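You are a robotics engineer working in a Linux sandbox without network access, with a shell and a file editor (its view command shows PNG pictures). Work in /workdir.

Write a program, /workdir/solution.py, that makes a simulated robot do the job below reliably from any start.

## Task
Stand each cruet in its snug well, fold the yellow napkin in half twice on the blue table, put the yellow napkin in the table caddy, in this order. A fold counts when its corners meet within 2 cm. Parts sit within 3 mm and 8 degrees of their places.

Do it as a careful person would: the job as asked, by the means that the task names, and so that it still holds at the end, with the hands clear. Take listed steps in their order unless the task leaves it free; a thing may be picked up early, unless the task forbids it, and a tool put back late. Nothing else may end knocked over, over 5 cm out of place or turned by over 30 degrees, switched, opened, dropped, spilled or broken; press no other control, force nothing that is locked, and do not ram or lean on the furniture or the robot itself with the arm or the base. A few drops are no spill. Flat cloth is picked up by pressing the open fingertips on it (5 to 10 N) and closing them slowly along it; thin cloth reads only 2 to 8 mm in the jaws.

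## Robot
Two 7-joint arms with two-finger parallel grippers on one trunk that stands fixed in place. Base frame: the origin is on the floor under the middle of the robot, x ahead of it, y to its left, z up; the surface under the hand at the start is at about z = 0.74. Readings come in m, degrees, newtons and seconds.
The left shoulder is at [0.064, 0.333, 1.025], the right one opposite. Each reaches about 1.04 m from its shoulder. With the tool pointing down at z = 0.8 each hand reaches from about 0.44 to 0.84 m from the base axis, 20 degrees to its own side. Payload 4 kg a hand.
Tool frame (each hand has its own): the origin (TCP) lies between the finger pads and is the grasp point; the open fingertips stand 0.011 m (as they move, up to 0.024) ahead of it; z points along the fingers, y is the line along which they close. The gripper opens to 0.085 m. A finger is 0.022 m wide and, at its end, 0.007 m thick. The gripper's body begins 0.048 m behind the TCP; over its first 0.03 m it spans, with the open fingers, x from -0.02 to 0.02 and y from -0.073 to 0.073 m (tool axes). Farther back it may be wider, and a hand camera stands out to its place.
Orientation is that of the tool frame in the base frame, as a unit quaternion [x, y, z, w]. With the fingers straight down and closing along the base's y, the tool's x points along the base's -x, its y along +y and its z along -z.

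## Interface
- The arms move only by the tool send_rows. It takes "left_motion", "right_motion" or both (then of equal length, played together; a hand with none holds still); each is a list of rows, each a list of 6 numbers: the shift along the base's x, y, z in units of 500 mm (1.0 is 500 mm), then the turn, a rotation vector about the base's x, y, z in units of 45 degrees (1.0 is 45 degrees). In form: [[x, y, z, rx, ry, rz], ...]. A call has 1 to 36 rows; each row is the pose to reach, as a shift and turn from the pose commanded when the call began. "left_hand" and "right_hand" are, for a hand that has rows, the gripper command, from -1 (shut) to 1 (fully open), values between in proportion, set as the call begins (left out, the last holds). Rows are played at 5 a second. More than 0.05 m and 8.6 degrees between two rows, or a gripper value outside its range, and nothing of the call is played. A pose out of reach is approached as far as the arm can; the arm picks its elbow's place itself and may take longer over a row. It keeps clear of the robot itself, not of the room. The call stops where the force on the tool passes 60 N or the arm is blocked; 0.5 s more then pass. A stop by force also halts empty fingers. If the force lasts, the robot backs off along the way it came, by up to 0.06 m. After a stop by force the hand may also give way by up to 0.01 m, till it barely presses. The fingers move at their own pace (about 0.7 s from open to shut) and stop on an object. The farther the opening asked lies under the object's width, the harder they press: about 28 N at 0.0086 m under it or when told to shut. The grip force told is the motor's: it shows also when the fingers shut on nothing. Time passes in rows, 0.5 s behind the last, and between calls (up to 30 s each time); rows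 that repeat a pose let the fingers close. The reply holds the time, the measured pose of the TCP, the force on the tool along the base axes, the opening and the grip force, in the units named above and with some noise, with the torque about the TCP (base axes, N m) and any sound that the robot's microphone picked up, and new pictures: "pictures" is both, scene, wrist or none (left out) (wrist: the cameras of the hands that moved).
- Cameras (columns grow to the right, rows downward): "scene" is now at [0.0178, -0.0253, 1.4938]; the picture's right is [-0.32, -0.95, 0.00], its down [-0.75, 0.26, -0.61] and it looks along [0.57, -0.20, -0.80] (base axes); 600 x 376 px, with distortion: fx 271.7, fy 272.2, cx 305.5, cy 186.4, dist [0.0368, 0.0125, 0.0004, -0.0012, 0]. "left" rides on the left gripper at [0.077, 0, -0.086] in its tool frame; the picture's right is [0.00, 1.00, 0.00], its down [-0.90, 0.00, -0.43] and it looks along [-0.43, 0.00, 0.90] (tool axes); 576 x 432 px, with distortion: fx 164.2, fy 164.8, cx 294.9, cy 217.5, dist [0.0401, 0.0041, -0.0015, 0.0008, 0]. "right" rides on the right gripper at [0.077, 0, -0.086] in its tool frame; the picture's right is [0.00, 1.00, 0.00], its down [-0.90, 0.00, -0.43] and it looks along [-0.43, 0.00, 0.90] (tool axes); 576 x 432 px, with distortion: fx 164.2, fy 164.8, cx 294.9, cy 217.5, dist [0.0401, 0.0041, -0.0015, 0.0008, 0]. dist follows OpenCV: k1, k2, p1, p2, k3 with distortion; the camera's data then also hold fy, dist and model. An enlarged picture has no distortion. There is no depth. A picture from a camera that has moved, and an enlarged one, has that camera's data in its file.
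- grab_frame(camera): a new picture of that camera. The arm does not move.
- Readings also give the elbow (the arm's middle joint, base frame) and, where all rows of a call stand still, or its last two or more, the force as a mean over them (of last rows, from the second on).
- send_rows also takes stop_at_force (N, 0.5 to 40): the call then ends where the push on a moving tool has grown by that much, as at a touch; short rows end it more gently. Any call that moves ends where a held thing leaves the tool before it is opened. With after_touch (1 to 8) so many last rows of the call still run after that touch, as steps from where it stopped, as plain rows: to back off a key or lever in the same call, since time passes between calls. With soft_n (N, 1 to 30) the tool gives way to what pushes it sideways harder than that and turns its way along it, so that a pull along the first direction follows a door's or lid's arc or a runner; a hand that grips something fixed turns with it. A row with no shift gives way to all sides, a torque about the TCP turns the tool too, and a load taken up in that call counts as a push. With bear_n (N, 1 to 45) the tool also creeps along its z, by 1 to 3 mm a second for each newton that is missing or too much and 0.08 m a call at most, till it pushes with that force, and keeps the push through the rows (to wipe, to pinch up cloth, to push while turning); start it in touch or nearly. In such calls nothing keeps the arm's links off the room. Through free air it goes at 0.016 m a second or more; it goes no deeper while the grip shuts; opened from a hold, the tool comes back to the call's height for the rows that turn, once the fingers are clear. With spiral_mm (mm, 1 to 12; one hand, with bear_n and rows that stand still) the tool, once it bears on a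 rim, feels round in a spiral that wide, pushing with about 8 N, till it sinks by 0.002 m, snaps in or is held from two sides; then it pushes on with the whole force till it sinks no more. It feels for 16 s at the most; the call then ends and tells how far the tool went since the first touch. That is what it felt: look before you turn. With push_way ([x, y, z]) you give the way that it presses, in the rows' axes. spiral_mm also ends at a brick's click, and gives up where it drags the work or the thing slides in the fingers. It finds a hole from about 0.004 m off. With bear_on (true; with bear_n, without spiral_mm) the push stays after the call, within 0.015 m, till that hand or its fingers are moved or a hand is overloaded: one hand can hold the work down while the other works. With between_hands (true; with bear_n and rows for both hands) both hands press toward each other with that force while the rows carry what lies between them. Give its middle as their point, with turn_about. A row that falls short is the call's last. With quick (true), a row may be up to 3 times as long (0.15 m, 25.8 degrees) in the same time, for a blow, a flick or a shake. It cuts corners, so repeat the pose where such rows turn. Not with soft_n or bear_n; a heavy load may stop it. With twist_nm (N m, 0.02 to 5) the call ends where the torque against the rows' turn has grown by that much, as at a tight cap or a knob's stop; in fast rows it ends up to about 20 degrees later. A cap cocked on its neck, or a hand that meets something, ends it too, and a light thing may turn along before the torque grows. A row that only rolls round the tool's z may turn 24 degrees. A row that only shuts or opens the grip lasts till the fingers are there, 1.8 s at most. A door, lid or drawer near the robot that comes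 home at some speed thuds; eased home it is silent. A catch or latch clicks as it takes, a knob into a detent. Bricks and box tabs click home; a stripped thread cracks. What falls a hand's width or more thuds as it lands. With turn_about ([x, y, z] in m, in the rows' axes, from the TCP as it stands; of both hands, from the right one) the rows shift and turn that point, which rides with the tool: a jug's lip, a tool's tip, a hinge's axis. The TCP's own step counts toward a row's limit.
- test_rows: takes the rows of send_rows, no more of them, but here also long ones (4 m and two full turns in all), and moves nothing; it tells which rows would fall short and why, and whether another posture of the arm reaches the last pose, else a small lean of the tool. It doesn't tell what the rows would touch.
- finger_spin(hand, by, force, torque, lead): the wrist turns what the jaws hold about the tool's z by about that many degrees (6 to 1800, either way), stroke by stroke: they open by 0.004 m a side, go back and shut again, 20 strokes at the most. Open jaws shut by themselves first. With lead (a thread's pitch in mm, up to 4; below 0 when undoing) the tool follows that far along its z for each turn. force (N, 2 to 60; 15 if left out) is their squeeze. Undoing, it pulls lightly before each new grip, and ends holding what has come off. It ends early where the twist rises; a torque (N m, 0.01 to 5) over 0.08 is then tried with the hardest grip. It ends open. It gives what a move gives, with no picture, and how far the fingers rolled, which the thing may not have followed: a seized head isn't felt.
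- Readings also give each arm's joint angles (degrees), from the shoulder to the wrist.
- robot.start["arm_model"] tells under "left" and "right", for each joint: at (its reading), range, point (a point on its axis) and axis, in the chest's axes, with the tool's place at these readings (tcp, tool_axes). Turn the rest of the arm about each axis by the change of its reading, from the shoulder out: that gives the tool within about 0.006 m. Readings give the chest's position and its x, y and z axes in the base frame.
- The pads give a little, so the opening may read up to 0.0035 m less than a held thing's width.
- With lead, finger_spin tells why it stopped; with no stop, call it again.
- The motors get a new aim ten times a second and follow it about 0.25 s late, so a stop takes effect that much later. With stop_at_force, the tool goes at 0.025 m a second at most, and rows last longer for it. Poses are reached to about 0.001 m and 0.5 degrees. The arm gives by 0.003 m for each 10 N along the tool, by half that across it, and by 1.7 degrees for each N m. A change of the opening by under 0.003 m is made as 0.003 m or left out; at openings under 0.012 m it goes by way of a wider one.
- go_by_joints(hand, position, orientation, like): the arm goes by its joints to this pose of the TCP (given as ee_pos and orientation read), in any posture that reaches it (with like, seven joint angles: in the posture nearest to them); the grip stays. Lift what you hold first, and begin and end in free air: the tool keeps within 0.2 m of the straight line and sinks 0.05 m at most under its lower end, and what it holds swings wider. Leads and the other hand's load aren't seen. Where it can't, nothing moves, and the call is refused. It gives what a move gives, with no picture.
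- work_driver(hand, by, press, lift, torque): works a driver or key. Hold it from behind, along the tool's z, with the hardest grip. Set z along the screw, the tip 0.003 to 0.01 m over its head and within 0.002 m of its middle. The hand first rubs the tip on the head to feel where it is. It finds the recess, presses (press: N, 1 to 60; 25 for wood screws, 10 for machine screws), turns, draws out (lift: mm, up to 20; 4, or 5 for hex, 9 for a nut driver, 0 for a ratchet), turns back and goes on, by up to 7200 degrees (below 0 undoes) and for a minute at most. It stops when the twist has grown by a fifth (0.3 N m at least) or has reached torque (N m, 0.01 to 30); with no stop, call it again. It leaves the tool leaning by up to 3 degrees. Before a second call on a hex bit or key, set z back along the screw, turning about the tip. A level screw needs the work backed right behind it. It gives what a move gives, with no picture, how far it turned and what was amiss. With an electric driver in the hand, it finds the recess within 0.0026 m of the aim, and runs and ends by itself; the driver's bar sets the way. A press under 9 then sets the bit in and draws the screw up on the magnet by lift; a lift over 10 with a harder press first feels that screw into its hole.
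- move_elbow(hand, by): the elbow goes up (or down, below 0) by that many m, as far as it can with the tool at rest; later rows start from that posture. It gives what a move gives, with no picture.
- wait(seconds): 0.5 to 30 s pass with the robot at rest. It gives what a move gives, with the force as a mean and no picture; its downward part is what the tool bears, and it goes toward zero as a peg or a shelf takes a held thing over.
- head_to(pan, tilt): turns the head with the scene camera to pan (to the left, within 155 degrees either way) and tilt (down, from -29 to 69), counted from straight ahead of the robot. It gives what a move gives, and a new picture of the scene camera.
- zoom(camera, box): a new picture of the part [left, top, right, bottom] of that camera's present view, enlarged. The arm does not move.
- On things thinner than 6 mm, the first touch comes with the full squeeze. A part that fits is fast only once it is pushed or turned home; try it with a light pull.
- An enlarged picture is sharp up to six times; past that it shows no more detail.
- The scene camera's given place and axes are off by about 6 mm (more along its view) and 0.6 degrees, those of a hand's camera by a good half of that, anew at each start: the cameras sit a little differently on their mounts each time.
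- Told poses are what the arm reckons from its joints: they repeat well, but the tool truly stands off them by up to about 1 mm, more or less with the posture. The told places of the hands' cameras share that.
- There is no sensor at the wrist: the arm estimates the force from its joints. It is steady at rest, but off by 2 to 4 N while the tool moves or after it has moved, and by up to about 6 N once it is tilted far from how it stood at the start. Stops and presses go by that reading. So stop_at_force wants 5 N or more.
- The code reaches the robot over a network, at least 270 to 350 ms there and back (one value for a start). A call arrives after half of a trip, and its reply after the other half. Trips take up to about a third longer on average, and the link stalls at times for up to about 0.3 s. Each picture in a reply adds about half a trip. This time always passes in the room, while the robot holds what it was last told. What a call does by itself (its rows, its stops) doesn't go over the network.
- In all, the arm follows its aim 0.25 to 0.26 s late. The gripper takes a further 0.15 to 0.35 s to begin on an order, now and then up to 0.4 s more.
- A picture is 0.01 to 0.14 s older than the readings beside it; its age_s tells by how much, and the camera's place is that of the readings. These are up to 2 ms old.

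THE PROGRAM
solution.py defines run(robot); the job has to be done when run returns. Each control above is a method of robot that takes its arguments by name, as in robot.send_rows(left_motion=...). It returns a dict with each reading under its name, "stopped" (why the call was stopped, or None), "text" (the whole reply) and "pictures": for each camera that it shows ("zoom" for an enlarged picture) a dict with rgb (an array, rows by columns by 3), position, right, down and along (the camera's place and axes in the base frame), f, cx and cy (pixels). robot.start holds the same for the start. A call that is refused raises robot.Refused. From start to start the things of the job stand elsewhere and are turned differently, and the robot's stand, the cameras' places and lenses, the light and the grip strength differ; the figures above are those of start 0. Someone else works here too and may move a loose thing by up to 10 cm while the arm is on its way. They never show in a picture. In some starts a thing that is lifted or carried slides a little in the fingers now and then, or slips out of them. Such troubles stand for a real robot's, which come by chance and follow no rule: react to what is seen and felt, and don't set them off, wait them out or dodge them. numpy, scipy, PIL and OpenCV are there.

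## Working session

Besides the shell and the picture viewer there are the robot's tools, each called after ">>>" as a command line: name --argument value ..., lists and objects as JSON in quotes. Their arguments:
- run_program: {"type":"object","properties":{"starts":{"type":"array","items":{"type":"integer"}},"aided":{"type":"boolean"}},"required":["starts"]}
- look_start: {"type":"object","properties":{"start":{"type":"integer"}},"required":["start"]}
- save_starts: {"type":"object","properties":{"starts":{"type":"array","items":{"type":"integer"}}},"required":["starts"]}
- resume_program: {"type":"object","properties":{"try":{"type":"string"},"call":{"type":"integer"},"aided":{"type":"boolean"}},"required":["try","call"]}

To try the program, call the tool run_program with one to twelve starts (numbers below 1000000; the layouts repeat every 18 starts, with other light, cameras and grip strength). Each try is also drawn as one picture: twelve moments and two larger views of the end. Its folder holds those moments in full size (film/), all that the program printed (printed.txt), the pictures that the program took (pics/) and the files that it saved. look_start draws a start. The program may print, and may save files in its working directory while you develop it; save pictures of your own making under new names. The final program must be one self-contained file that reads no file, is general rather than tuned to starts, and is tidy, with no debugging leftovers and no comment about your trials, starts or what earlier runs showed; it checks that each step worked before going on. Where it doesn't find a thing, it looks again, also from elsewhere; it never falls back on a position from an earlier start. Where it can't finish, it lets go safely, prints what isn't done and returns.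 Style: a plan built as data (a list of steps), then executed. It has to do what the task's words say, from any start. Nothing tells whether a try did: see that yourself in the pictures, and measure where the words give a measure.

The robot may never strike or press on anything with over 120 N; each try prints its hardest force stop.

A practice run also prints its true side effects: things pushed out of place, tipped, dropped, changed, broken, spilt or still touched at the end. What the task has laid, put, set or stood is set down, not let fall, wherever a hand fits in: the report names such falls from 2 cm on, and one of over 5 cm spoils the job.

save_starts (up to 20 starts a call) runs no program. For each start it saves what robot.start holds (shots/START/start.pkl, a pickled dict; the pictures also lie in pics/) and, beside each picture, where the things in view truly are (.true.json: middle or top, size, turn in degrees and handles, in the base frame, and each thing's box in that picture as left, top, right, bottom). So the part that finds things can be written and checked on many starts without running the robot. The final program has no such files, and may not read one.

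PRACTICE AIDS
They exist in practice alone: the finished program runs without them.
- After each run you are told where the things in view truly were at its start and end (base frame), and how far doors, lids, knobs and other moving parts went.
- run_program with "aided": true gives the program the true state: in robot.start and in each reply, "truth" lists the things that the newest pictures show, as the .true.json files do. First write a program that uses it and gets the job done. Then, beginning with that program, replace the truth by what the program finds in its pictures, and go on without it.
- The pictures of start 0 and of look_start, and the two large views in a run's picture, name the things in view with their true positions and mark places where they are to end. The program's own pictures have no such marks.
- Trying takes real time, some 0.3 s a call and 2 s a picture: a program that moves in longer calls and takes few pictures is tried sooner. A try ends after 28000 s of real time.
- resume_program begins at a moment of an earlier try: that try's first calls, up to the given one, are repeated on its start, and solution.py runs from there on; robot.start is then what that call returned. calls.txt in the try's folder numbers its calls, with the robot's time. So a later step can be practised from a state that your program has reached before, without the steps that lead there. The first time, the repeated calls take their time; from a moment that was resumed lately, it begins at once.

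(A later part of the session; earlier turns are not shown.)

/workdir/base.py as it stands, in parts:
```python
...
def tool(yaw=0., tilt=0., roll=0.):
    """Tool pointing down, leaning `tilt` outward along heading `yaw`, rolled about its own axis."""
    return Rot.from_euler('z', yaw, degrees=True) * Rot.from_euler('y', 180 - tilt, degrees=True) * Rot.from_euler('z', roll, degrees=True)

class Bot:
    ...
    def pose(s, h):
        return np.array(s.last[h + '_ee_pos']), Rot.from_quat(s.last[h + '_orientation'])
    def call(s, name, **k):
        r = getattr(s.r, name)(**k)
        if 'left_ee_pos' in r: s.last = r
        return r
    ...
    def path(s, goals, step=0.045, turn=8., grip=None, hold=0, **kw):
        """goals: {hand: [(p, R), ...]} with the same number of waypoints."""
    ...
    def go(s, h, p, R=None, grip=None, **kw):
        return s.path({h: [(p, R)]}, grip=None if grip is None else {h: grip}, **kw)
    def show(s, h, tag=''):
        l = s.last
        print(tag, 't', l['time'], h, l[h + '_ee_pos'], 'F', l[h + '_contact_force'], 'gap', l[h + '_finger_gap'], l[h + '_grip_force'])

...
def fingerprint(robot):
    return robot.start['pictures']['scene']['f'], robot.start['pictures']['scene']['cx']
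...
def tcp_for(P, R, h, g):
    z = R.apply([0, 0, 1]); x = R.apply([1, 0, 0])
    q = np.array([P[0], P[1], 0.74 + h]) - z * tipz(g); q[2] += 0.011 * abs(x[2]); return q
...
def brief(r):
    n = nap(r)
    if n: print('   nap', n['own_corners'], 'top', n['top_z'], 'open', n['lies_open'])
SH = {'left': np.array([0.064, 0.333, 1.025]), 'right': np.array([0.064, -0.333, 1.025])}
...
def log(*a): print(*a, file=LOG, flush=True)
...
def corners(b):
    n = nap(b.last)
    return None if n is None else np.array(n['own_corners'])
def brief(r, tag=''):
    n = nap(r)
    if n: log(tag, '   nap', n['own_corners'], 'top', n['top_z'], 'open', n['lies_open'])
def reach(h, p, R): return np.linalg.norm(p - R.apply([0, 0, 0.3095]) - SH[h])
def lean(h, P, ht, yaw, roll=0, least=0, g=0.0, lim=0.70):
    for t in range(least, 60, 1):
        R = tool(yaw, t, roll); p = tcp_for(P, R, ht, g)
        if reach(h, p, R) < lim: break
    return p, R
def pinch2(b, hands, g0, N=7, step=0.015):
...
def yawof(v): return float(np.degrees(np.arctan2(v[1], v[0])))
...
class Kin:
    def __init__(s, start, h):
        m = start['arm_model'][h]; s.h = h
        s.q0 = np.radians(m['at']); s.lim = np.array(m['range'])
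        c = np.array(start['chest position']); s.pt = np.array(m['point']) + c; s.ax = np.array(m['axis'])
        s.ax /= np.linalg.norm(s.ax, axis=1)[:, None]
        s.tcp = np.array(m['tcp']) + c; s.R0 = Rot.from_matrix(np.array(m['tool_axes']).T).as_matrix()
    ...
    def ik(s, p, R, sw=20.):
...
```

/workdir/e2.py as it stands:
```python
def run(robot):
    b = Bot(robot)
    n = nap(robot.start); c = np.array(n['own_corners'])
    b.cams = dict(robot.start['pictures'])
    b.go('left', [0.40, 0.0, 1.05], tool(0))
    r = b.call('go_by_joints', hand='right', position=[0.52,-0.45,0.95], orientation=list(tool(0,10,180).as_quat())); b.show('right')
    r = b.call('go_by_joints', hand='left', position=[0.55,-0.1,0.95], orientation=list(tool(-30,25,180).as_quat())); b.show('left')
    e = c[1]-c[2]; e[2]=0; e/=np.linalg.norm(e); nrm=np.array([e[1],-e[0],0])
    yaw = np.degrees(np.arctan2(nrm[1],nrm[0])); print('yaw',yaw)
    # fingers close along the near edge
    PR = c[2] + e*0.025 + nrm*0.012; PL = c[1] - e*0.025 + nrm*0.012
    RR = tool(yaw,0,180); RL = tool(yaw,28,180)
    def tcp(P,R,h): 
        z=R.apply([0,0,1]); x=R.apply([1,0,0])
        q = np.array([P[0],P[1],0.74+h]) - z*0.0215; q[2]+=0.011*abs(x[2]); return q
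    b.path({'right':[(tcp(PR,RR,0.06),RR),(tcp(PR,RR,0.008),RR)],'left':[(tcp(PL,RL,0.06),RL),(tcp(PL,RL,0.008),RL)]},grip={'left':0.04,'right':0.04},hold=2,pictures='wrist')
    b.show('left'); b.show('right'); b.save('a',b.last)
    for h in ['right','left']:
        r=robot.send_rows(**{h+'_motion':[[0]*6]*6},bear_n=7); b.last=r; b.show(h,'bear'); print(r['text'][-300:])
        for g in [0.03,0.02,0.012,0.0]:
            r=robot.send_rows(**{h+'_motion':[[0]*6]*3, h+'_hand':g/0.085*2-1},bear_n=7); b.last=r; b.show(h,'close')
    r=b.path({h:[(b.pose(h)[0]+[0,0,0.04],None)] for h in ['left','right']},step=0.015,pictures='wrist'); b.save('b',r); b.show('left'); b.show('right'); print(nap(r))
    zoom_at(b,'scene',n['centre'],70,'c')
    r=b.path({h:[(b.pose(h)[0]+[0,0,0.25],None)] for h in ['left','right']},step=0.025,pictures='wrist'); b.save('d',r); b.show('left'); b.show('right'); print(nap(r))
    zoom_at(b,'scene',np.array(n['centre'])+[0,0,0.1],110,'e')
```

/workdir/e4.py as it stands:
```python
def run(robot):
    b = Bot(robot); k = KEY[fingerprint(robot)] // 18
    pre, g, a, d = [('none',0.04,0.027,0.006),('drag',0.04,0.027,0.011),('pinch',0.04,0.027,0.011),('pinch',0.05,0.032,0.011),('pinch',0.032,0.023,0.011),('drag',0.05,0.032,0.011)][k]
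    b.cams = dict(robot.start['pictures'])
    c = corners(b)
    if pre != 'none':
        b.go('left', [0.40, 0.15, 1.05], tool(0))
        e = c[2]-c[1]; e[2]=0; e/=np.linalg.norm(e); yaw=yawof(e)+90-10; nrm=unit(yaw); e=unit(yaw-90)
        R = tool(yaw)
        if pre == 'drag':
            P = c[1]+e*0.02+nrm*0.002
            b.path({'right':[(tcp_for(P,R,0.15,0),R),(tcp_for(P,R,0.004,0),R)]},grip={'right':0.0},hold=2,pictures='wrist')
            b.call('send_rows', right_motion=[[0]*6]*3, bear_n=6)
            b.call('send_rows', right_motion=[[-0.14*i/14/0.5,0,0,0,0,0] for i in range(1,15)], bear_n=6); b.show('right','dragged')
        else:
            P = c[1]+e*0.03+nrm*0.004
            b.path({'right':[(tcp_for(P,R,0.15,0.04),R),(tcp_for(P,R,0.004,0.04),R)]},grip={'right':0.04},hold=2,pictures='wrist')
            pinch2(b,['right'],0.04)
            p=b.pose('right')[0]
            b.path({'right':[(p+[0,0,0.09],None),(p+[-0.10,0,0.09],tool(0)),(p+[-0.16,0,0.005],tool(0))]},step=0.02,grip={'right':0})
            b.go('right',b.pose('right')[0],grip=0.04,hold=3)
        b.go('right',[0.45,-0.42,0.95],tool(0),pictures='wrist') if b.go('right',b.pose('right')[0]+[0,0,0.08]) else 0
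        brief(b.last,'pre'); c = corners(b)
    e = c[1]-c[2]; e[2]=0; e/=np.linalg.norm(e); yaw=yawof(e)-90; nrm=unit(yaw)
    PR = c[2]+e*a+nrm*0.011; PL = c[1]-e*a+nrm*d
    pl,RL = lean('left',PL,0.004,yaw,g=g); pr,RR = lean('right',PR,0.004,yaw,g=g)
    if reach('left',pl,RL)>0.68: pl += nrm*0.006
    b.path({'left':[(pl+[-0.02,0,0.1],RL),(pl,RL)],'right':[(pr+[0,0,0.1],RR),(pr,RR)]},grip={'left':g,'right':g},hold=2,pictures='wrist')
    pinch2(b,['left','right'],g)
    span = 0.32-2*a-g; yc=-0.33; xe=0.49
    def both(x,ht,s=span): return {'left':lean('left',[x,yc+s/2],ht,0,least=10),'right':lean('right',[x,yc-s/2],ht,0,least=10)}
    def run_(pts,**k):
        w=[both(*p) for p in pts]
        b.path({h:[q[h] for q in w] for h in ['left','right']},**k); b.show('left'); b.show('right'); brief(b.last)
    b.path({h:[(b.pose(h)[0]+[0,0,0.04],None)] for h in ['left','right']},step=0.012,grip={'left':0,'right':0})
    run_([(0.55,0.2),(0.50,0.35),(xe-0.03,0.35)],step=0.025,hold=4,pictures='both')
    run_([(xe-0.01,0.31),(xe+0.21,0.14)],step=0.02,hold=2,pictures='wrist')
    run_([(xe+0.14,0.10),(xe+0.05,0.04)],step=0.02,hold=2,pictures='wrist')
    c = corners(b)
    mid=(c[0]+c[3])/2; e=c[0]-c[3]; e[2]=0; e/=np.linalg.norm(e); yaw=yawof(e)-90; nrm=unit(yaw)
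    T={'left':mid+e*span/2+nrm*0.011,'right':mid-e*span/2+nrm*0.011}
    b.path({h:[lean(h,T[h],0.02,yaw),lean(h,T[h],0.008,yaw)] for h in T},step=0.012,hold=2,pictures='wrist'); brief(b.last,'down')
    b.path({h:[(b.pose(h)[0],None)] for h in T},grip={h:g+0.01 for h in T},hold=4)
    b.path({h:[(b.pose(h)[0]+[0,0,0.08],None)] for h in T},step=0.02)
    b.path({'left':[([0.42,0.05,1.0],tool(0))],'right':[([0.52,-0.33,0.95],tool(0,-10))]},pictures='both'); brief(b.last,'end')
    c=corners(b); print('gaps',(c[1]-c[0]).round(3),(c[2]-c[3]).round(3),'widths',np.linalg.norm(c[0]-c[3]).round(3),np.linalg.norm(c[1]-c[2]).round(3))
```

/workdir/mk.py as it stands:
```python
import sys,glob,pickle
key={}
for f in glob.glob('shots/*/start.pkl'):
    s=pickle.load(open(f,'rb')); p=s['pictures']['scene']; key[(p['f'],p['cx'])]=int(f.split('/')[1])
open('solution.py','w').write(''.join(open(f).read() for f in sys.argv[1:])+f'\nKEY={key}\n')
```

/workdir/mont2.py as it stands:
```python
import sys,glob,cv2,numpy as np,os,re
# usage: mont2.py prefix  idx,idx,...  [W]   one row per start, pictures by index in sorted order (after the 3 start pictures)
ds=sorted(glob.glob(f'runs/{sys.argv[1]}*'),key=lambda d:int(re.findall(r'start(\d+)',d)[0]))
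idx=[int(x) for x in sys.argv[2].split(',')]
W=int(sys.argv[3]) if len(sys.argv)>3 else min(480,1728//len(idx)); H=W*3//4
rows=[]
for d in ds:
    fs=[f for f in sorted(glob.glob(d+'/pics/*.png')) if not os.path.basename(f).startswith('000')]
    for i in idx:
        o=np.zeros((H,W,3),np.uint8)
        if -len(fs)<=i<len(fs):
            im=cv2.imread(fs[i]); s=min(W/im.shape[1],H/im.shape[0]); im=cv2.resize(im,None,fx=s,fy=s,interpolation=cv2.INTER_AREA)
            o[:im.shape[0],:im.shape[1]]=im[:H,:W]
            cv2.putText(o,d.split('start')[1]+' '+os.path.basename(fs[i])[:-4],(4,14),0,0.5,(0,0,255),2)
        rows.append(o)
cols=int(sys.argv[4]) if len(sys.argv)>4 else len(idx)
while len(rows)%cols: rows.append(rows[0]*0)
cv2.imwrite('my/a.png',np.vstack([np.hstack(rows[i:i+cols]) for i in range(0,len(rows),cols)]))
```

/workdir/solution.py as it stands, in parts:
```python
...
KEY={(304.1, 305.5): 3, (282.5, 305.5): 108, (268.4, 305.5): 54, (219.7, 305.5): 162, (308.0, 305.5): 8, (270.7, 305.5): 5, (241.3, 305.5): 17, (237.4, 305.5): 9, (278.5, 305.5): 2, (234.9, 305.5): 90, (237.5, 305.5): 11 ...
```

```bash
cd /workdir; cat >> base.py <<'EOF'
_path = Bot.path
def _checked(s, goals, **k):
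    r = _path(s, goals, **k)
    for h in goals:
        e = np.linalg.norm(s.pose(h)[0] - goals[h][-1][0])
        if e > 0.006: log('SHORT', h, round(e, 3), [l for l in r['text'].split('\n') if 'row' in l or 'reach' in l]); print('SHORT', h, round(e, 3))
    return r
Bot.path = _checked
def jump(b, h, p, R, sw=20):
    if not hasattr(b, 'K'): b.K = {x: Kin(START, x) for x in SH}
    q = b.K[h].ik(np.array(p), R, sw)
    b.call('go_by_joints', hand=h, position=[float(x) for x in p], orientation=[float(x) for x in R.as_quat()], like=[float(x) for x in q]); b.show(h, 'jump')
import base64, zlib
EOF
python3 - <<'EOF'
import pickle
st=pickle.load(open('/workdir/shots/0/start.pkl','rb'))
open('/workdir/base.py','a').write('START='+repr({k:st[k] for k in ['arm_model','chest position']})+'\n')
s=open('/workdir/e4.py').read()
s=s.replace("    c = corners(b)\n    if pre","    c = corners(b)\n    jump(b,'right',[0.52,-0.45,0.98],tool(0,0,180))\n    if pre",1)
s=s.replace("R = tool(yaw)","R = tool(yaw,0,180)").replace("0.09],tool(0)),(p+[-0.16,0,0.005],tool(0))","0.09],tool(-10,0,180)),(p+[-0.16,0,0.005],tool(-10,0,180))").replace("[0.45,-0.42,0.95],tool(0)","[0.5,-0.42,0.95],tool(0,10,180)")
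s=s.replace("lean('right',PR,0.004,yaw,g=g)","lean('right',PR,0.004,yaw,180,g=g)").replace("ht,0,least=10)}","ht,0,180,least=10)}")
s=s.replace("[lean(h,T[h],0.02,yaw),lean(h,T[h],0.008,yaw)]","[lean(h,T[h],0.02,yaw,RO[h]),lean(h,T[h],0.008,yaw,RO[h])]").replace("[0.52,-0.33,0.95],tool(0,-10)","[0.56,-0.33,0.95],tool(0,15,180)")
s="RO={'left':0,'right':180}\n"+s
s=s.replace("[('none',0.04,0.027,0.006),('drag',0.04,0.027,0.011),('pinch',0.04,0.027,0.011),('pinch',0.05,0.032,0.011),('pinch',0.032,0.023,0.011),('drag',0.05,0.032,0.011)]","[('none',0.05,0.035,0.004),('drag',0.05,0.035,0.011),('pinch',0.04,0.03,0.011),('pinch',0.05,0.035,0.011)]")
open('/workdir/e4.py','w').write(s)
EOF
python3 mk.py base.py e4.py
```

```text
(no output)
```

>>> run_program --starts '[0,18,36,54]' --aided true

```text
start 0: the program ran to its end; ended at 52 s after 15 calls; force stops 0; side effects: none; picture: runs/008_start0/film.png
truly, at the start (base frame, m): table caddy middle [0.61, 0.027, 0.753], turned -91.0 degrees; oil cruet middle [0.687, -0.572, 0.798], turned 10.0 degrees; vinegar cruet middle [0.732, -0.641, 0.793], turned -144.0 degrees; mustard cruet middle [0.613, -0.571, 0.776], turned 31.0 degrees; salt cruet middle [0.618, -0.639, 0.782], turned -41.0 degrees; pepper cruet middle [0.552, -0.595, 0.779], turned -15.0 degrees; herb cruet middle [0.484, -0.691, 0.77], turned -21.0 degrees; yellow napkin middle [0.66, -0.336, 0.749], its own corners [[0.79, -0.19, 0.741], [0.648, -0.19, 0.741], [0.512, -0.48, 0.741], [0.683, -0.476, 0.741]], 48% lying open; blue table top [0.813, -0.26, 0.74], turned -90.0 degrees; table caddy top [0.577, 0.028, 0.747], turned -91.0 degrees; cork tray middle [0.628, -0.61, 0.747], turned -90.0 degrees
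truly, at the end (base frame, m): table caddy middle [0.61, 0.027, 0.753], turned -91.0 degrees; oil cruet middle [0.687, -0.572, 0.798], turned 10.0 degrees; vinegar cruet middle [0.732, -0.641, 0.793], turned -144.0 degrees; mustard cruet middle [0.613, -0.571, 0.776], turned 31.0 degrees; salt cruet middle [0.618, -0.639, 0.782], turned -41.0 degrees; pepper cruet middle [0.552, -0.595, 0.779], turned -15.0 degrees; herb cruet middle [0.484, -0.691, 0.77], turned -21.0 degrees; yellow napkin middle [0.594, -0.317, 0.743], its own corners [[0.5, -0.151, 0.741], [0.507, -0.197, 0.743], [0.527, -0.462, 0.743], [0.541, -0.47, 0.741]], 50% lying open; blue table top [0.813, -0.26, 0.74], turned -90.0 degrees; table caddy top [0.577, 0.028, 0.747], turned -91.0 degrees; cork tray middle [0.628, -0.61, 0.747], turned -90.0 degrees
SHORT left 0.009
SHORT left 0.009
SHORT right 0.007
gaps [ 0.007 -0.046  0.002] [-0.014  0.008  0.002] widths 0.322 0.266

start 18: the program ran to its end; ended at 68 s after 21 calls; force stops 0; side effects: none; picture: runs/008_start18/film.png
truly, at the start (base frame, m): table caddy middle [0.61, 0.027, 0.753], turned -91.0 degrees; oil cruet middle [0.687, -0.572, 0.798], turned 10.0 degrees; vinegar cruet middle [0.732, -0.641, 0.793], turned -144.0 degrees; mustard cruet middle [0.613, -0.571, 0.776], turned 31.0 degrees; salt cruet middle [0.618, -0.639, 0.782], turned -41.0 degrees; pepper cruet middle [0.552, -0.595, 0.779], turned -15.0 degrees; herb cruet middle [0.484, -0.691, 0.77], turned -21.0 degrees; yellow napkin middle [0.66, -0.337, 0.749], its own corners [[0.79, -0.19, 0.741], [0.648, -0.19, 0.741], [0.512, -0.48, 0.741], [0.683, -0.477, 0.741]], 48% lying open; blue table top [0.813, -0.26, 0.74], turned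 -90.0 degrees; table caddy top [0.577, 0.028, 0.747], turned -91.0 degrees; cork tray middle [0.628, -0.61, 0.747], turned -90.0 degrees
truly, at the end (base frame, m): table caddy middle [0.61, 0.027, 0.753], turned -91.0 degrees; oil cruet middle [0.687, -0.572, 0.798], turned 10.0 degrees; vinegar cruet middle [0.732, -0.641, 0.793], turned -144.0 degrees; mustard cruet middle [0.613, -0.571, 0.776], turned 31.0 degrees; salt cruet middle [0.618, -0.639, 0.782], turned -41.0 degrees; pepper cruet middle [0.552, -0.595, 0.779], turned -15.0 degrees; herb cruet middle [0.484, -0.691, 0.77], turned -21.0 degrees; yellow napkin middle [0.624, -0.32, 0.747], its own corners [[0.582, -0.263, 0.741], [0.567, -0.22, 0.741], [0.547, -0.437, 0.741], [0.55, -0.43, 0.741]], 40% lying open; blue table top [0.813, -0.26, 0.74], turned -90.0 degrees; table caddy top [0.577, 0.028, 0.747], turned -91.0 degrees; cork tray middle [0.628, -0.61, 0.747], turned -90.0 degrees
SHORT left 0.009
SHORT right 0.007
SHORT right 0.006
gaps [-0.015  0.043  0.   ] [-0.003 -0.007  0.   ] widths 0.17 0.218

start 36: the program ran to its end; ended at 81 s after 24 calls; force stops 0; side effects: none; picture: runs/008_start36/film.png
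truly, at the start (base frame, m): table caddy middle [0.61, 0.027, 0.753], turned -91.0 degrees; oil cruet middle [0.687, -0.572, 0.798], turned 10.0 degrees; vinegar cruet middle [0.732, -0.641, 0.793], turned -144.0 degrees; mustard cruet middle [0.613, -0.571, 0.776], turned 31.0 degrees; salt cruet middle [0.618, -0.639, 0.782], turned -41.0 degrees; pepper cruet middle [0.552, -0.595, 0.779], turned -15.0 degrees; herb cruet middle [0.484, -0.691, 0.77], turned -21.0 degrees; yellow napkin middle [0.66, -0.337, 0.749], its own corners [[0.79, -0.19, 0.741], [0.648, -0.19, 0.741], [0.512, -0.48, 0.741], [0.683, -0.477, 0.741]], 48% lying open; blue table top [0.813, -0.26, 0.74], turned -90.0 degrees; table caddy top [0.577, 0.028, 0.747], turned -91.0 degrees; cork tray middle [0.628, -0.61, 0.747], turned -90.0 degrees
truly, at the end (base frame, m): table caddy middle [0.61, 0.027, 0.753], turned -91.0 degrees; oil cruet middle [0.687, -0.572, 0.798], turned 10.0 degrees; vinegar cruet middle [0.732, -0.641, 0.793], turned -144.0 degrees; mustard cruet middle [0.613, -0.571, 0.776], turned 31.0 degrees; salt cruet middle [0.618, -0.639, 0.782], turned -41.0 degrees; pepper cruet middle [0.552, -0.595, 0.779], turned -15.0 degrees; herb cruet middle [0.484, -0.691, 0.77], turned -21.0 degrees; yellow napkin middle [0.665, -0.274, 0.751], its own corners [[0.689, -0.145, 0.741], [0.662, -0.138, 0.743], [0.556, -0.404, 0.741], [0.565, -0.363, 0.741]], 37% lying open; blue table top [0.813, -0.26, 0.74], turned -90.0 degrees; table caddy top [0.577, 0.028, 0.747], turned -91.0 degrees; cork tray middle [0.628, -0.61, 0.747], turned -90.0 degrees
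SHORT left 0.006
gaps [-0.027  0.007  0.002] [-0.009 -0.041  0.   ] widths 0.251 0.286

start 54: the program ran to its end; ended at 77 s after 25 calls; force stops 0; side effects: none; picture: runs/008_start54/film.png
truly, at the start (base frame, m): table caddy middle [0.61, 0.027, 0.753], turned -91.0 degrees; oil cruet middle [0.687, -0.572, 0.798], turned 10.0 degrees; vinegar cruet middle [0.732, -0.641, 0.793], turned -144.0 degrees; mustard cruet middle [0.613, -0.571, 0.776], turned 31.0 degrees; salt cruet middle [0.618, -0.639, 0.782], turned -41.0 degrees; pepper cruet middle [0.552, -0.595, 0.779], turned -15.0 degrees; herb cruet middle [0.484, -0.691, 0.77], turned -21.0 degrees; yellow napkin middle [0.66, -0.337, 0.749], its own corners [[0.79, -0.19, 0.741], [0.648, -0.19, 0.741], [0.512, -0.48, 0.741], [0.683, -0.477, 0.741]], 48% lying open; blue table top [0.813, -0.26, 0.74], turned -90.0 degrees; table caddy top [0.577, 0.028, 0.747], turned -91.0 degrees; cork tray middle [0.628, -0.61, 0.747], turned -90.0 degrees
truly, at the end (base frame, m): table caddy middle [0.61, 0.027, 0.753], turned -91.0 degrees; oil cruet middle [0.687, -0.572, 0.798], turned 10.0 degrees; vinegar cruet middle [0.732, -0.641, 0.793], turned -144.0 degrees; mustard cruet middle [0.613, -0.571, 0.776], turned 31.0 degrees; salt cruet middle [0.618, -0.639, 0.782], turned -41.0 degrees; pepper cruet middle [0.552, -0.595, 0.779], turned -15.0 degrees; herb cruet middle [0.484, -0.691, 0.77], turned -21.0 degrees; yellow napkin middle [0.624, -0.303, 0.746], its own corners [[0.544, -0.226, 0.741], [0.57, -0.252, 0.741], [0.55, -0.458, 0.741], [0.557, -0.411, 0.741]], 43% lying open; blue table top [0.813, -0.26, 0.74], turned -90.0 degrees; table caddy top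 [0.577, 0.028, 0.747], turned -91.0 degrees; cork tray middle [0.628, -0.61, 0.747], turned -90.0 degrees
SHORT left 0.006
SHORT left 0.014
SHORT right 0.014
gaps [ 0.026 -0.026  0.   ] [-0.007 -0.047  0.   ] widths 0.185 0.207
```

```bash
cd /workdir; grep -h "nap\|closed\|SHORT" runs/008_start{18,54}/log.txt | cut -c1-170; ls runs/008_start36/pics/*.png | xargs -n1 basename | tr '\n' ' '; python3 mont2.py 008 -15,-14,-13,-12,-9,-7,-5,-2 432 4
```

```text
pre    nap [[0.769, -0.172, 0.741], [0.503, -0.185, 0.741], [0.512, -0.517, 0.741], [0.683, -0.477, 0.741]] top 0.78 open 0.68
closed t 40.0 left [0.5197, -0.2259, 0.7662] F [-0.3, -3.1, 7.4] gap 0.0036 11.6 q [52.0, 71.3, 0.6, 34.5, 3.2, 70.4, 125.5]
closed t 40.0 right [0.5233, -0.4771, 0.7653] F [-1.7, 9.6, 6.8] gap 0.0045 9.4 q [-34.6, 48.2, -26.7, 97.4, 29.9, 41.4, -5.2]
SHORT left 0.009 []
SHORT right 0.007 []
SHORT right 0.006 []
    nap [[0.438, -0.21, 0.834], [0.455, -0.215, 1.073], [0.452, -0.445, 1.076], [0.491, -0.442, 0.817]] top 1.115 open 0.18
    nap [[0.58, -0.258, 0.741], [0.698, -0.22, 0.865], [0.69, -0.441, 0.866], [0.55, -0.431, 0.741]] top 0.91 open 0.36
    nap [[0.578, -0.26, 0.741], [0.526, -0.221, 0.763], [0.531, -0.423, 0.765], [0.55, -0.431, 0.741]] top 0.798 open 0.39
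down    nap [[0.582, -0.263, 0.74], [0.581, -0.23, 0.741], [0.549, -0.432, 0.74], [0.551, -0.429, 0.741]] top 0.774 open 0.35
end    nap [[0.582, -0.263, 0.741], [0.567, -0.22, 0.741], [0.547, -0.437, 0.741], [0.55, -0.43, 0.741]] top 0.775 open 0.4
closed t 21.1 right [0.6354, -0.2164, 0.7656] F [-1.3, -1.1, 6.0] gap 0.0019 29.6 q [0.6, 56.0, -20.7, 74.6, 21.8, 52.7, -61.2]
pre    nap [[0.768, -0.15, 0.741], [0.472, -0.218, 0.741], [0.494, -0.496, 0.741], [0.681, -0.457, 0.741]] top 0.779 open 0.72
closed t 49.6 left [0.4884, -0.2579, 0.7656] F [1.8, -7.8, 6.6] gap 0.0032 8.0 q [57.2, 70.8, 0.9, 36.3, 7.2, 67.8, 115.8]
closed t 49.6 right [0.5027, -0.4555, 0.7658] F [-3.0, 6.2, 6.0] gap 0.0049 6.0 q [-34.4, 46.3, -28.0, 103.0, 32.0, 38.4, -6.7]
SHORT left 0.006 []
    nap [[0.43, -0.21, 0.804], [0.469, -0.261, 1.057], [0.452, -0.435, 1.073], [0.476, -0.421, 0.811]] top 1.11 open 0.17
    nap [[0.537, -0.224, 0.742], [0.723, -0.256, 0.852], [0.693, -0.436, 0.863], [0.561, -0.413, 0.741]] top 0.907 open 0.4
    nap [[0.54, -0.228, 0.741], [0.562, -0.251, 0.741], [0.532, -0.436, 0.762], [0.558, -0.413, 0.741]] top 0.798 open 0.42
down    nap [[0.546, -0.224, 0.741], [0.569, -0.251, 0.741], [0.559, -0.433, 0.741], [0.558, -0.411, 0.741]] top 0.781 open 0.39
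SHORT left 0.014 []
SHORT right 0.014 []
end    nap [[0.544, -0.226, 0.741], [0.57, -0.252, 0.741], [0.55, -0.458, 0.741], [0.557, -0.411, 0.741]] top 0.782 open 0.43
000_left.png 000_right.png 000_scene.png 004_right.png 016_right.png 017_left.png 017_right.png 026_left.png 026_right.png 026_scene.png 027_left.png 027_right.png 029_left.png 029_right.png 030_left.png 030_right.png 034_left.png 034_right.png 034_scene.png 
```

View /workdir/my/a.png

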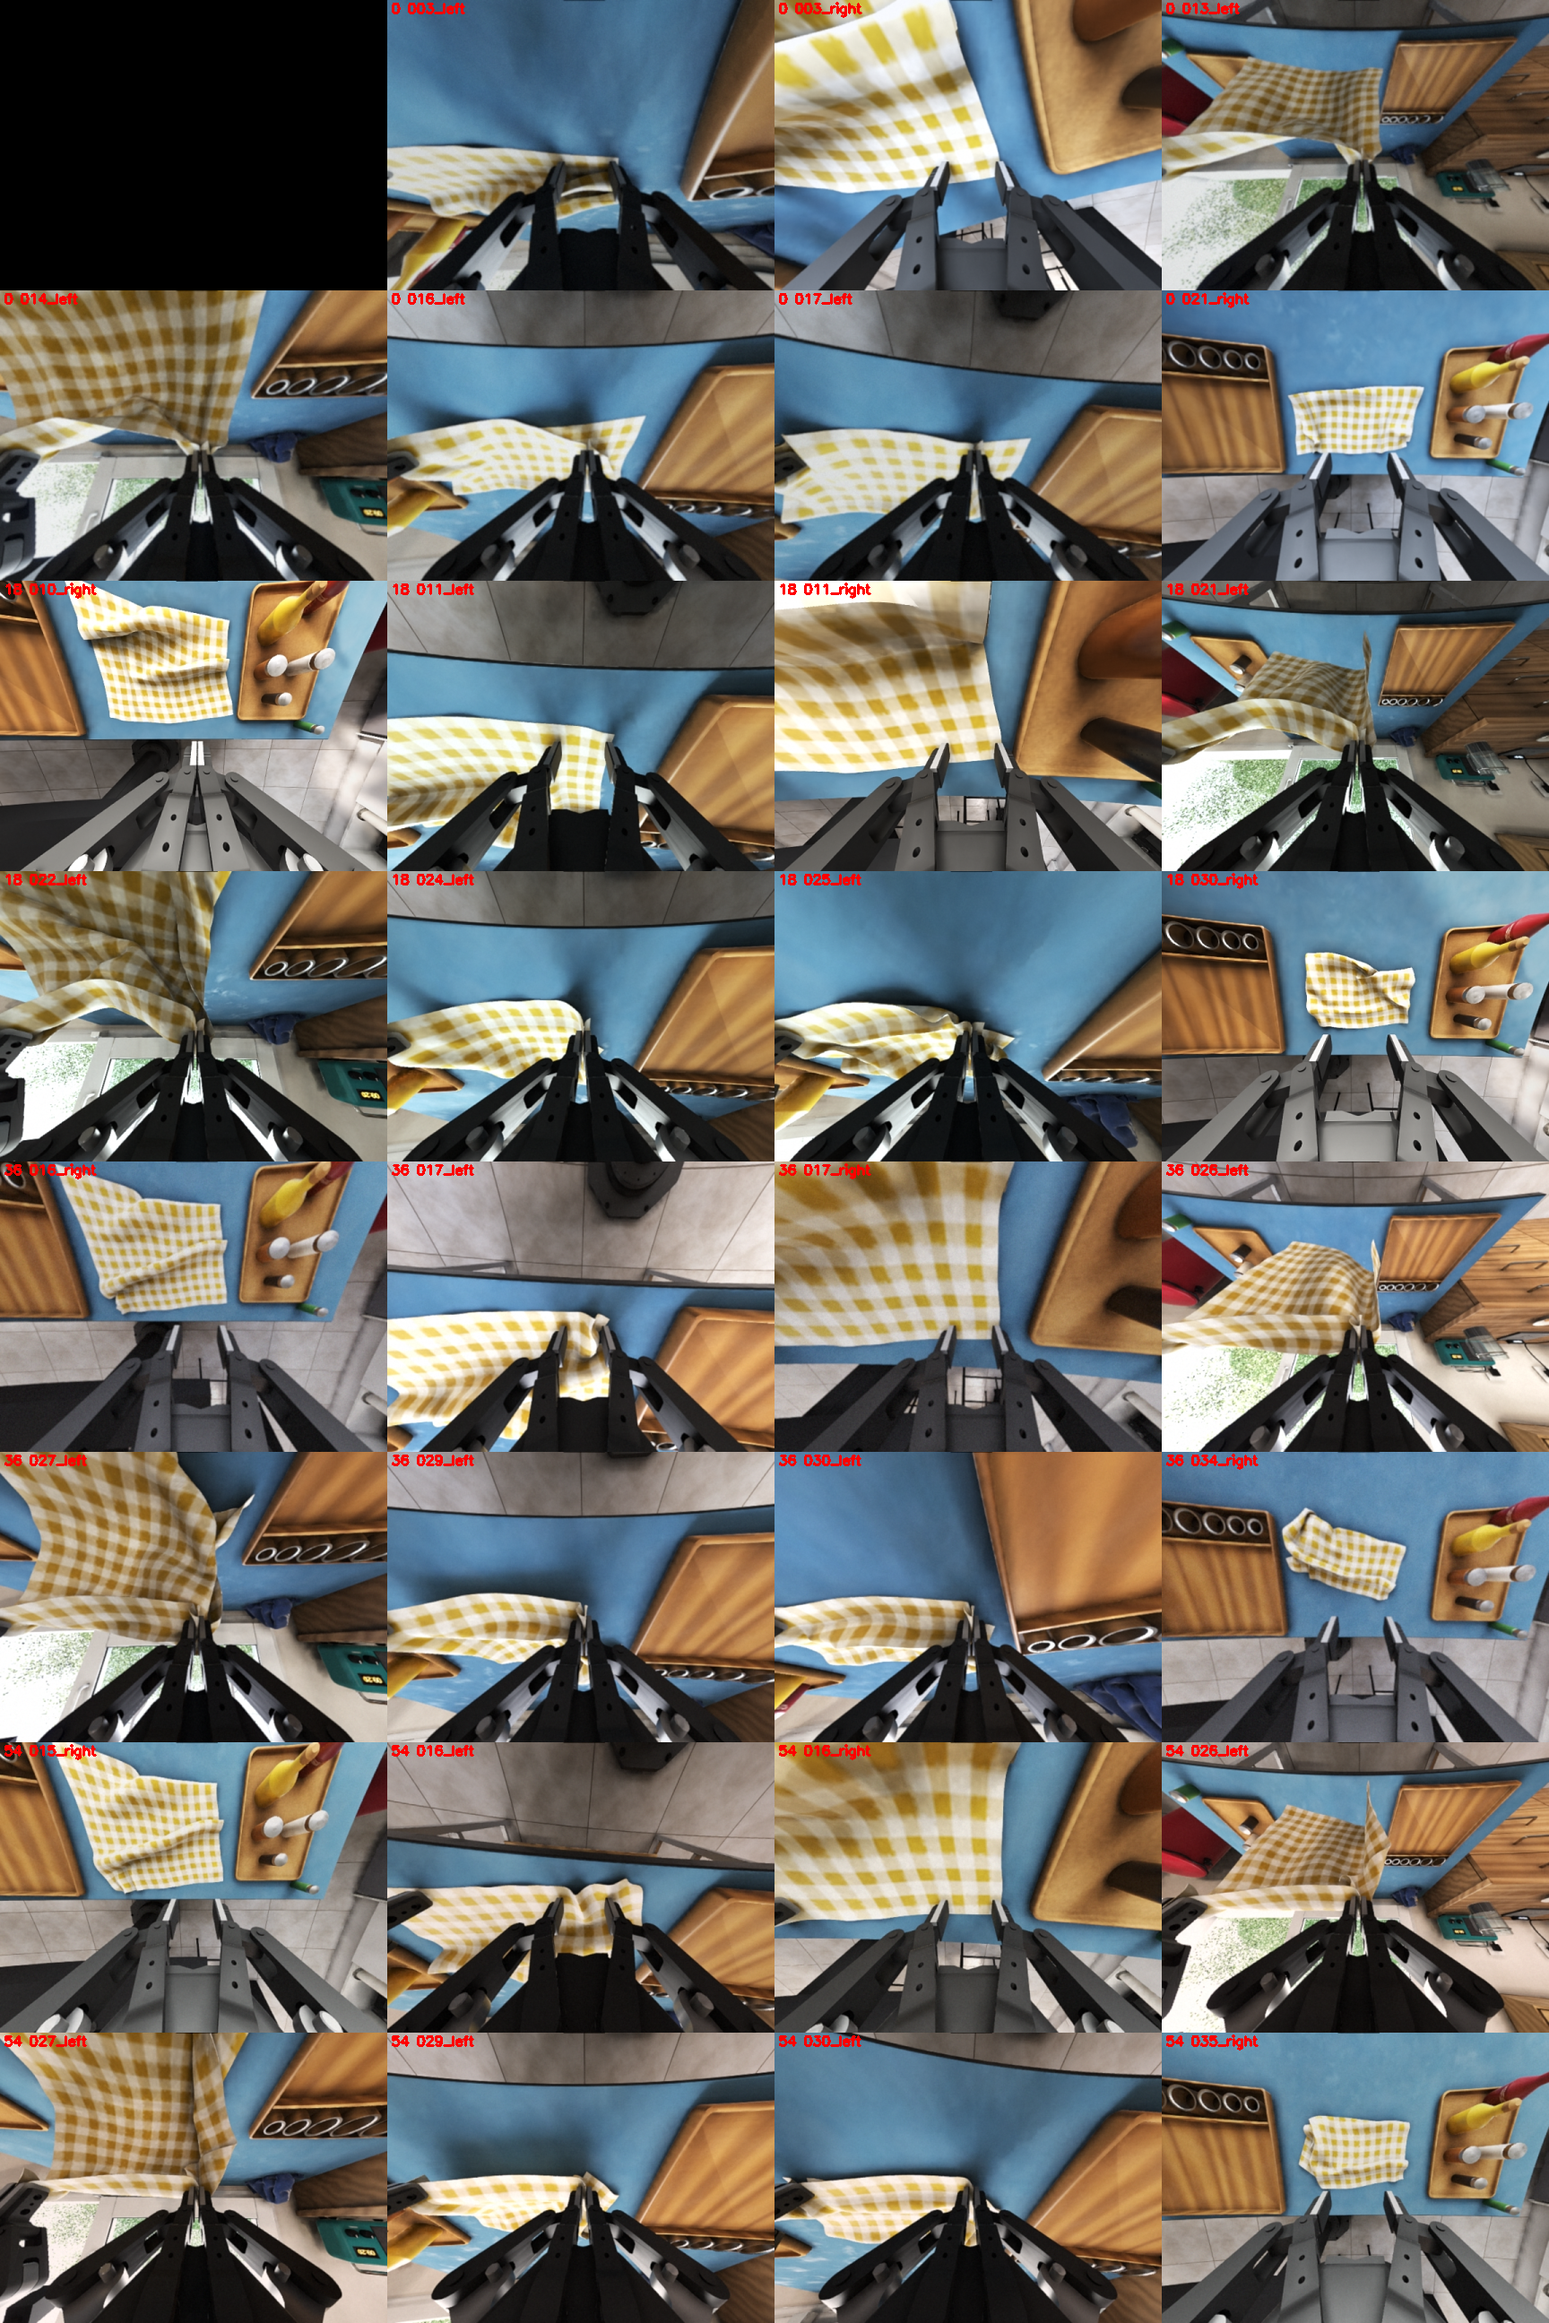

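```bash
cd /workdir; cat >> base.py <<'EOF'
RO={'left':0,'right':180}
def drag(b, h, P, Q, yaw=0, dyaw=0, N=5, up=0.06):
    p, R = lean(h, P, 0.003, yaw, RO[h]); q, R2 = lean(h, Q, 0.003, yaw + dyaw, RO[h])
    if reach(h, q, R2) > reach(h, p, R):
        R = Rot.from_euler('z', -dyaw, degrees=True) * R2; p = tcp_for(P, R, 0.003, 0)
    else:
        R2 = Rot.from_euler('z', dyaw, degrees=True) * R; q = tcp_for(Q, R2, 0.003, 0)
    b.path({h: [(p + [0, 0, up], R), (p, R)]}, grip={h: 0.0}, hold=1)
    b.call('send_rows', **{h + '_motion': [[0] * 6] * 2}, bear_n=N, push_way=[0, 0, -1])
    d = q - p; n = max(2, int(np.linalg.norm(d) / 0.012))
    b.call('send_rows', **{h + '_motion': [[d[0] * i / n / 0.5, d[1] * i / n / 0.5, 0, 0, 0, dyaw * i / n / 45] for i in range(1, n + 1)]}, bear_n=N, push_way=[0, 0, -1]); b.show(h, 'dragged')
    b.go(h, b.pose(h)[0] + [0, 0, up], pictures='wrist'); brief(b.last, 'drag')
def sides(c): return [round(float(np.linalg.norm(c[i] - c[j])), 3) for i, j in [(0, 1), (1, 2), (2, 3), (3, 0), (0, 2), (1, 3)]]
def flatten(b, order, cx=0.635, cy=-0.325, half=0.165):
    S = np.array([[1, 1, 0], [-1, 1, 0], [-1, -1, 0], [1, -1, 0]])
    for i in order:
        c = corners(b); ins = -S[i] * 0.012
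        if i == 1 and np.linalg.norm(c[0] - c[1]) < 0.2: ins = np.array([-0.004, -0.02, 0])
        drag(b, 'right', c[i] + ins, np.array([cx, cy, 0]) + S[i] * half + ins, -10 if i == 1 else 0)
        log(sides(corners(b)))
def top_view(b, x=0.57, y=-0.33, z=0.97):
    b.go('right', b.pose('right')[0] + [0, 0, 0.05]); b.go('right', [x, y, z], tool(0, 15, 180), pictures='wrist'); brief(b.last, 'view')
def pinch1(b, h, g0, N=7, step=0.015, shift=(0, 0, 0)):
    b.call('send_rows', **{h + '_motion': [[0] * 6] * 2}, bear_n=N, push_way=[0, 0, -1])
    n = int(np.ceil(g0 / step)); d = [float(x) / n / 0.5 for x in shift]
    for g in np.linspace(g0, 0, n + 1)[1:]:
        b.call('send_rows', **{h + '_motion': [d + [0] * 3] * 2, h + '_hand': float(g / 0.085 * 2 - 1)}, bear_n=N, push_way=[0, 0, -1])
    b.show(h, 'closed')
EOF
cat > e5.py <<'EOF'
def run(robot):
    b = Bot(robot); k = KEY[fingerprint(robot)] // 18
    jump(b,'right',[0.52,-0.45,0.98],tool(0,0,180))
    b.go('left', [0.40, 0.15, 1.05], tool(0))
    flatten(b,[[1,3,2,0,1,3],[1,2,3,0,1,2,3,0],[3,1,0,2,3,1],[1,3,0,2,1,3,0,2]][k])
    top_view(b); c=corners(b); print(sides(c))
    g=[0.04,0.055,0.05,0.04][k]
    mL=(c[0]+c[1])/2; mR=(c[2]+c[3])/2; e=mL-mR; e[2]=0; e/=np.linalg.norm(e); yaw=yawof(e)-180
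    ins=[0.05,0.05,0.02,0.07][k]
    PL=mL-e*ins; PR=mR+e*ins; span=np.linalg.norm(PL-PR)
    pl,RL=lean('left',PL,0.004,yaw,180,g=g); pr,RR=lean('right',PR,0.004,yaw,180,g=g)
    jump(b,'left',pl+[-0.1,0.1,0.2],RL,10)
    b.path({'left':[(pl+[0,0,0.08],RL),(pl,RL)],'right':[(pr+[0,0,0.08],RR),(pr,RR)]},grip={'left':g,'right':g},hold=2,pictures='wrist')
    pinch2(b,['left','right'],g); brief(b.last)
    yc=(PL[1]+PR[1])/2; x0=(PL[0]+PR[0])/2
    def both(x,ht): return {'left':(tcp_for([x,yc+span/2],RL,ht,0),RL),'right':(tcp_for([x,yc-span/2],RR,ht,0),RR)}
    def run_(pts,**k):
        w=[both(*p) for p in pts]
        b.path({h:[q[h] for q in w] for h in ['left','right']},**k); b.show('left'); b.show('right'); brief(b.last)
    run_([(x0,0.05),(x0,0.165)],step=0.015,grip={'left':0,'right':0},hold=3,pictures='wrist')
    run_([(x0+0.02,0.165)],step=0.015,hold=2)
    run_([(x0,0.15),(x0-0.08,0.09),(0.49,0.02),(0.48,0.006)],step=0.015,hold=2,pictures='wrist')
    b.path({h:[(b.pose(h)[0],None)] for h in SH},grip={h:0.04 for h in SH},hold=4)
    b.path({h:[(b.pose(h)[0]+[0,0,0.08],None)] for h in SH},step=0.02)
    b.path({'left':[([0.42,0.05,1.0],None)],'right':[([0.52,-0.33,0.95],tool(0,15,180))]},pictures='wrist'); brief(b.last,'end')
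    c=corners(b); print('gaps',(c[1]-c[0]).round(3),(c[2]-c[3]).round(3),'widths',np.linalg.norm(c[0]-c[3]).round(3),np.linalg.norm(c[1]-c[2]).round(3))
EOF
python3 mk.py base.py e5.py
```

```text
(no output)
```

>>> run_program --starts '[0,18,36,54]' --aided true

```text
start 0: the program ran to its end; ended at 104 s after 40 calls; force stops 0; side effects: none; picture: runs/009_start0/film.png
truly, at the start (base frame, m): table caddy middle [0.61, 0.027, 0.753], turned -91.0 degrees; oil cruet middle [0.687, -0.572, 0.798], turned 10.0 degrees; vinegar cruet middle [0.732, -0.641, 0.793], turned -144.0 degrees; mustard cruet middle [0.613, -0.571, 0.776], turned 31.0 degrees; salt cruet middle [0.618, -0.639, 0.782], turned -41.0 degrees; pepper cruet middle [0.552, -0.595, 0.779], turned -15.0 degrees; herb cruet middle [0.484, -0.691, 0.77], turned -21.0 degrees; yellow napkin middle [0.66, -0.336, 0.749], its own corners [[0.79, -0.19, 0.741], [0.648, -0.19, 0.741], [0.512, -0.48, 0.741], [0.683, -0.476, 0.741]], 48% lying open; blue table top [0.813, -0.26, 0.74], turned -90.0 degrees; table caddy top [0.577, 0.028, 0.747], turned -91.0 degrees; cork tray middle [0.628, -0.61, 0.747], turned -90.0 degrees
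truly, at the end (base frame, m): table caddy middle [0.61, 0.027, 0.753], turned -91.0 degrees; oil cruet middle [0.687, -0.573, 0.798], turned 10.0 degrees; vinegar cruet middle [0.733, -0.642, 0.793], turned -143.0 degrees; mustard cruet middle [0.613, -0.573, 0.776], turned 32.0 degrees; salt cruet middle [0.618, -0.641, 0.782], turned -40.0 degrees; pepper cruet middle [0.552, -0.598, 0.779], turned -14.0 degrees; herb cruet middle [0.484, -0.691, 0.77], turned -21.0 degrees; yellow napkin middle [0.55, -0.363, 0.746], its own corners [[0.65, -0.178, 0.741], [0.589, -0.252, 0.751], [0.583, -0.527, 0.754], [0.615, -0.441, 0.741]], 50% lying open; blue table top [0.813, -0.26, 0.74], turned -90.0 degrees; table caddy top [0.577, 0.028, 0.747], turned -91.0 degrees; cork tray middle [0.628, -0.612, 0.747], turned -89.0 degrees
[0.328, 0.307, 0.26, 0.326, 0.466, 0.392]
SHORT left 0.011
SHORT right 0.006
gaps [-0.061 -0.074  0.01 ] [-0.032 -0.086  0.013] widths 0.265 0.275

start 18: the program ran to its end; ended at 116 s after 49 calls; force stops 0; side effects: none; picture: runs/009_start18/film.png
truly, at the start (base frame, m): table caddy middle [0.61, 0.027, 0.753], turned -91.0 degrees; oil cruet middle [0.687, -0.572, 0.798], turned 10.0 degrees; vinegar cruet middle [0.732, -0.641, 0.793], turned -144.0 degrees; mustard cruet middle [0.613, -0.571, 0.776], turned 31.0 degrees; salt cruet middle [0.618, -0.639, 0.782], turned -41.0 degrees; pepper cruet middle [0.552, -0.595, 0.779], turned -15.0 degrees; herb cruet middle [0.484, -0.691, 0.77], turned -21.0 degrees; yellow napkin middle [0.66, -0.337, 0.749], its own corners [[0.79, -0.19, 0.741], [0.648, -0.19, 0.741], [0.512, -0.48, 0.741], [0.683, -0.477, 0.741]], 48% lying open; blue table top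 [0.813, -0.26, 0.74], turned -90.0 degrees; table caddy top [0.577, 0.028, 0.747], turned -91.0 degrees; cork tray middle [0.628, -0.61, 0.747], turned -90.0 degrees
truly, at the end (base frame, m): table caddy middle [0.61, 0.027, 0.753], turned -91.0 degrees; oil cruet middle [0.687, -0.572, 0.798], turned 10.0 degrees; vinegar cruet middle [0.732, -0.641, 0.793], turned -144.0 degrees; mustard cruet middle [0.613, -0.571, 0.776], turned 31.0 degrees; salt cruet middle [0.618, -0.639, 0.782], turned -41.0 degrees; pepper cruet middle [0.552, -0.595, 0.779], turned -15.0 degrees; herb cruet middle [0.484, -0.691, 0.77], turned -21.0 degrees; yellow napkin middle [0.535, -0.353, 0.745], its own corners [[0.624, -0.155, 0.741], [0.545, -0.243, 0.741], [0.594, -0.522, 0.741], [0.626, -0.447, 0.741]], 55% lying open; blue table top [0.813, -0.26, 0.74], turned -90.0 degrees; table caddy top [0.577, 0.028, 0.747], turned -91.0 degrees; cork tray middle [0.628, -0.61, 0.747], turned -90.0 degrees
SHORT right 0.006
SHORT right 0.006
[0.329, 0.312, 0.265, 0.329, 0.474, 0.395]
SHORT left 0.009
SHORT right 0.008
gaps [-0.079 -0.088  0.   ] [-0.032 -0.075  0.   ] widths 0.292 0.283

start 36: the program ran to its end; ended at 103 s after 41 calls; force stops 0; side effects: none; picture: runs/009_start36/film.png
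truly, at the start (base frame, m): table caddy middle [0.61, 0.027, 0.753], turned -91.0 degrees; oil cruet middle [0.687, -0.572, 0.798], turned 10.0 degrees; vinegar cruet middle [0.732, -0.641, 0.793], turned -144.0 degrees; mustard cruet middle [0.613, -0.571, 0.776], turned 31.0 degrees; salt cruet middle [0.618, -0.639, 0.782], turned -41.0 degrees; pepper cruet middle [0.552, -0.595, 0.779], turned -15.0 degrees; herb cruet middle [0.484, -0.691, 0.77], turned -21.0 degrees; yellow napkin middle [0.66, -0.337, 0.749], its own corners [[0.79, -0.19, 0.741], [0.648, -0.19, 0.741], [0.512, -0.48, 0.741], [0.683, -0.477, 0.741]], 48% lying open; blue table top [0.813, -0.26, 0.74], turned -90.0 degrees; table caddy top [0.577, 0.028, 0.747], turned -91.0 degrees; cork tray middle [0.628, -0.61, 0.747], turned -90.0 degrees
truly, at the end (base frame, m): table caddy middle [0.61, 0.027, 0.753], turned -91.0 degrees; oil cruet middle [0.687, -0.572, 0.798], turned 10.0 degrees; vinegar cruet middle [0.732, -0.641, 0.793], turned -144.0 degrees; mustard cruet middle [0.613, -0.571, 0.776], turned 31.0 degrees; salt cruet middle [0.618, -0.639, 0.782], turned -41.0 degrees; pepper cruet middle [0.552, -0.595, 0.779], turned -15.0 degrees; herb cruet middle [0.484, -0.691, 0.77], turned -21.0 degrees; yellow napkin middle [0.535, -0.317, 0.743], its own corners [[0.607, -0.123, 0.758], [0.602, -0.179, 0.741], [0.566, -0.512, 0.741], [0.609, -0.419, 0.741]], 55% lying open; blue table top [0.813, -0.26, 0.74], turned -90.0 degrees; table caddy top [0.577, 0.028, 0.747], turned -91.0 degrees; cork tray middle [0.628, -0.61, 0.747], turned -90.0 degrees
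[0.337, 0.336, 0.269, 0.301, 0.469, 0.403]
SHORT left 0.008
gaps [-0.005 -0.056 -0.017] [-0.043 -0.093  0.   ] widths 0.296 0.335

start 54: the program ran to its end; ended at 116 s after 48 calls; force stops 0; side effects: none; picture: runs/009_start54/film.png
truly, at the start (base frame, m): table caddy middle [0.61, 0.027, 0.753], turned -91.0 degrees; oil cruet middle [0.687, -0.572, 0.798], turned 10.0 degrees; vinegar cruet middle [0.732, -0.641, 0.793], turned -144.0 degrees; mustard cruet middle [0.613, -0.571, 0.776], turned 31.0 degrees; salt cruet middle [0.618, -0.639, 0.782], turned -41.0 degrees; pepper cruet middle [0.552, -0.595, 0.779], turned -15.0 degrees; herb cruet middle [0.484, -0.691, 0.77], turned -21.0 degrees; yellow napkin middle [0.66, -0.337, 0.749], its own corners [[0.79, -0.19, 0.741], [0.648, -0.19, 0.741], [0.512, -0.48, 0.741], [0.683, -0.477, 0.741]], 48% lying open; blue table top [0.813, -0.26, 0.74], turned -90.0 degrees; table caddy top [0.577, 0.028, 0.747], turned -91.0 degrees; cork tray middle [0.628, -0.61, 0.747], turned -90.0 degrees
truly, at the end (base frame, m): table caddy middle [0.61, 0.027, 0.753], turned -91.0 degrees; oil cruet middle [0.687, -0.572, 0.798], turned 10.0 degrees; vinegar cruet middle [0.732, -0.641, 0.793], turned -144.0 degrees; mustard cruet middle [0.613, -0.572, 0.776], turned 31.0 degrees; salt cruet middle [0.618, -0.64, 0.782], turned -40.0 degrees; pepper cruet middle [0.552, -0.596, 0.779], turned -15.0 degrees; herb cruet middle [0.484, -0.691, 0.77], turned -21.0 degrees; yellow napkin middle [0.543, -0.355, 0.744], its own corners [[0.63, -0.163, 0.741], [0.622, -0.218, 0.741], [0.543, -0.525, 0.759], [0.612, -0.457, 0.741]], 51% lying open; blue table top [0.813, -0.26, 0.74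], turned -90.0 degrees; table caddy top [0.577, 0.028, 0.747], turned -91.0 degrees; cork tray middle [0.628, -0.611, 0.747], turned -90.0 degrees
[0.329, 0.323, 0.299, 0.308, 0.481, 0.404]
gaps [-0.008 -0.055  0.   ] [-0.069 -0.068  0.018] widths 0.295 0.318
```

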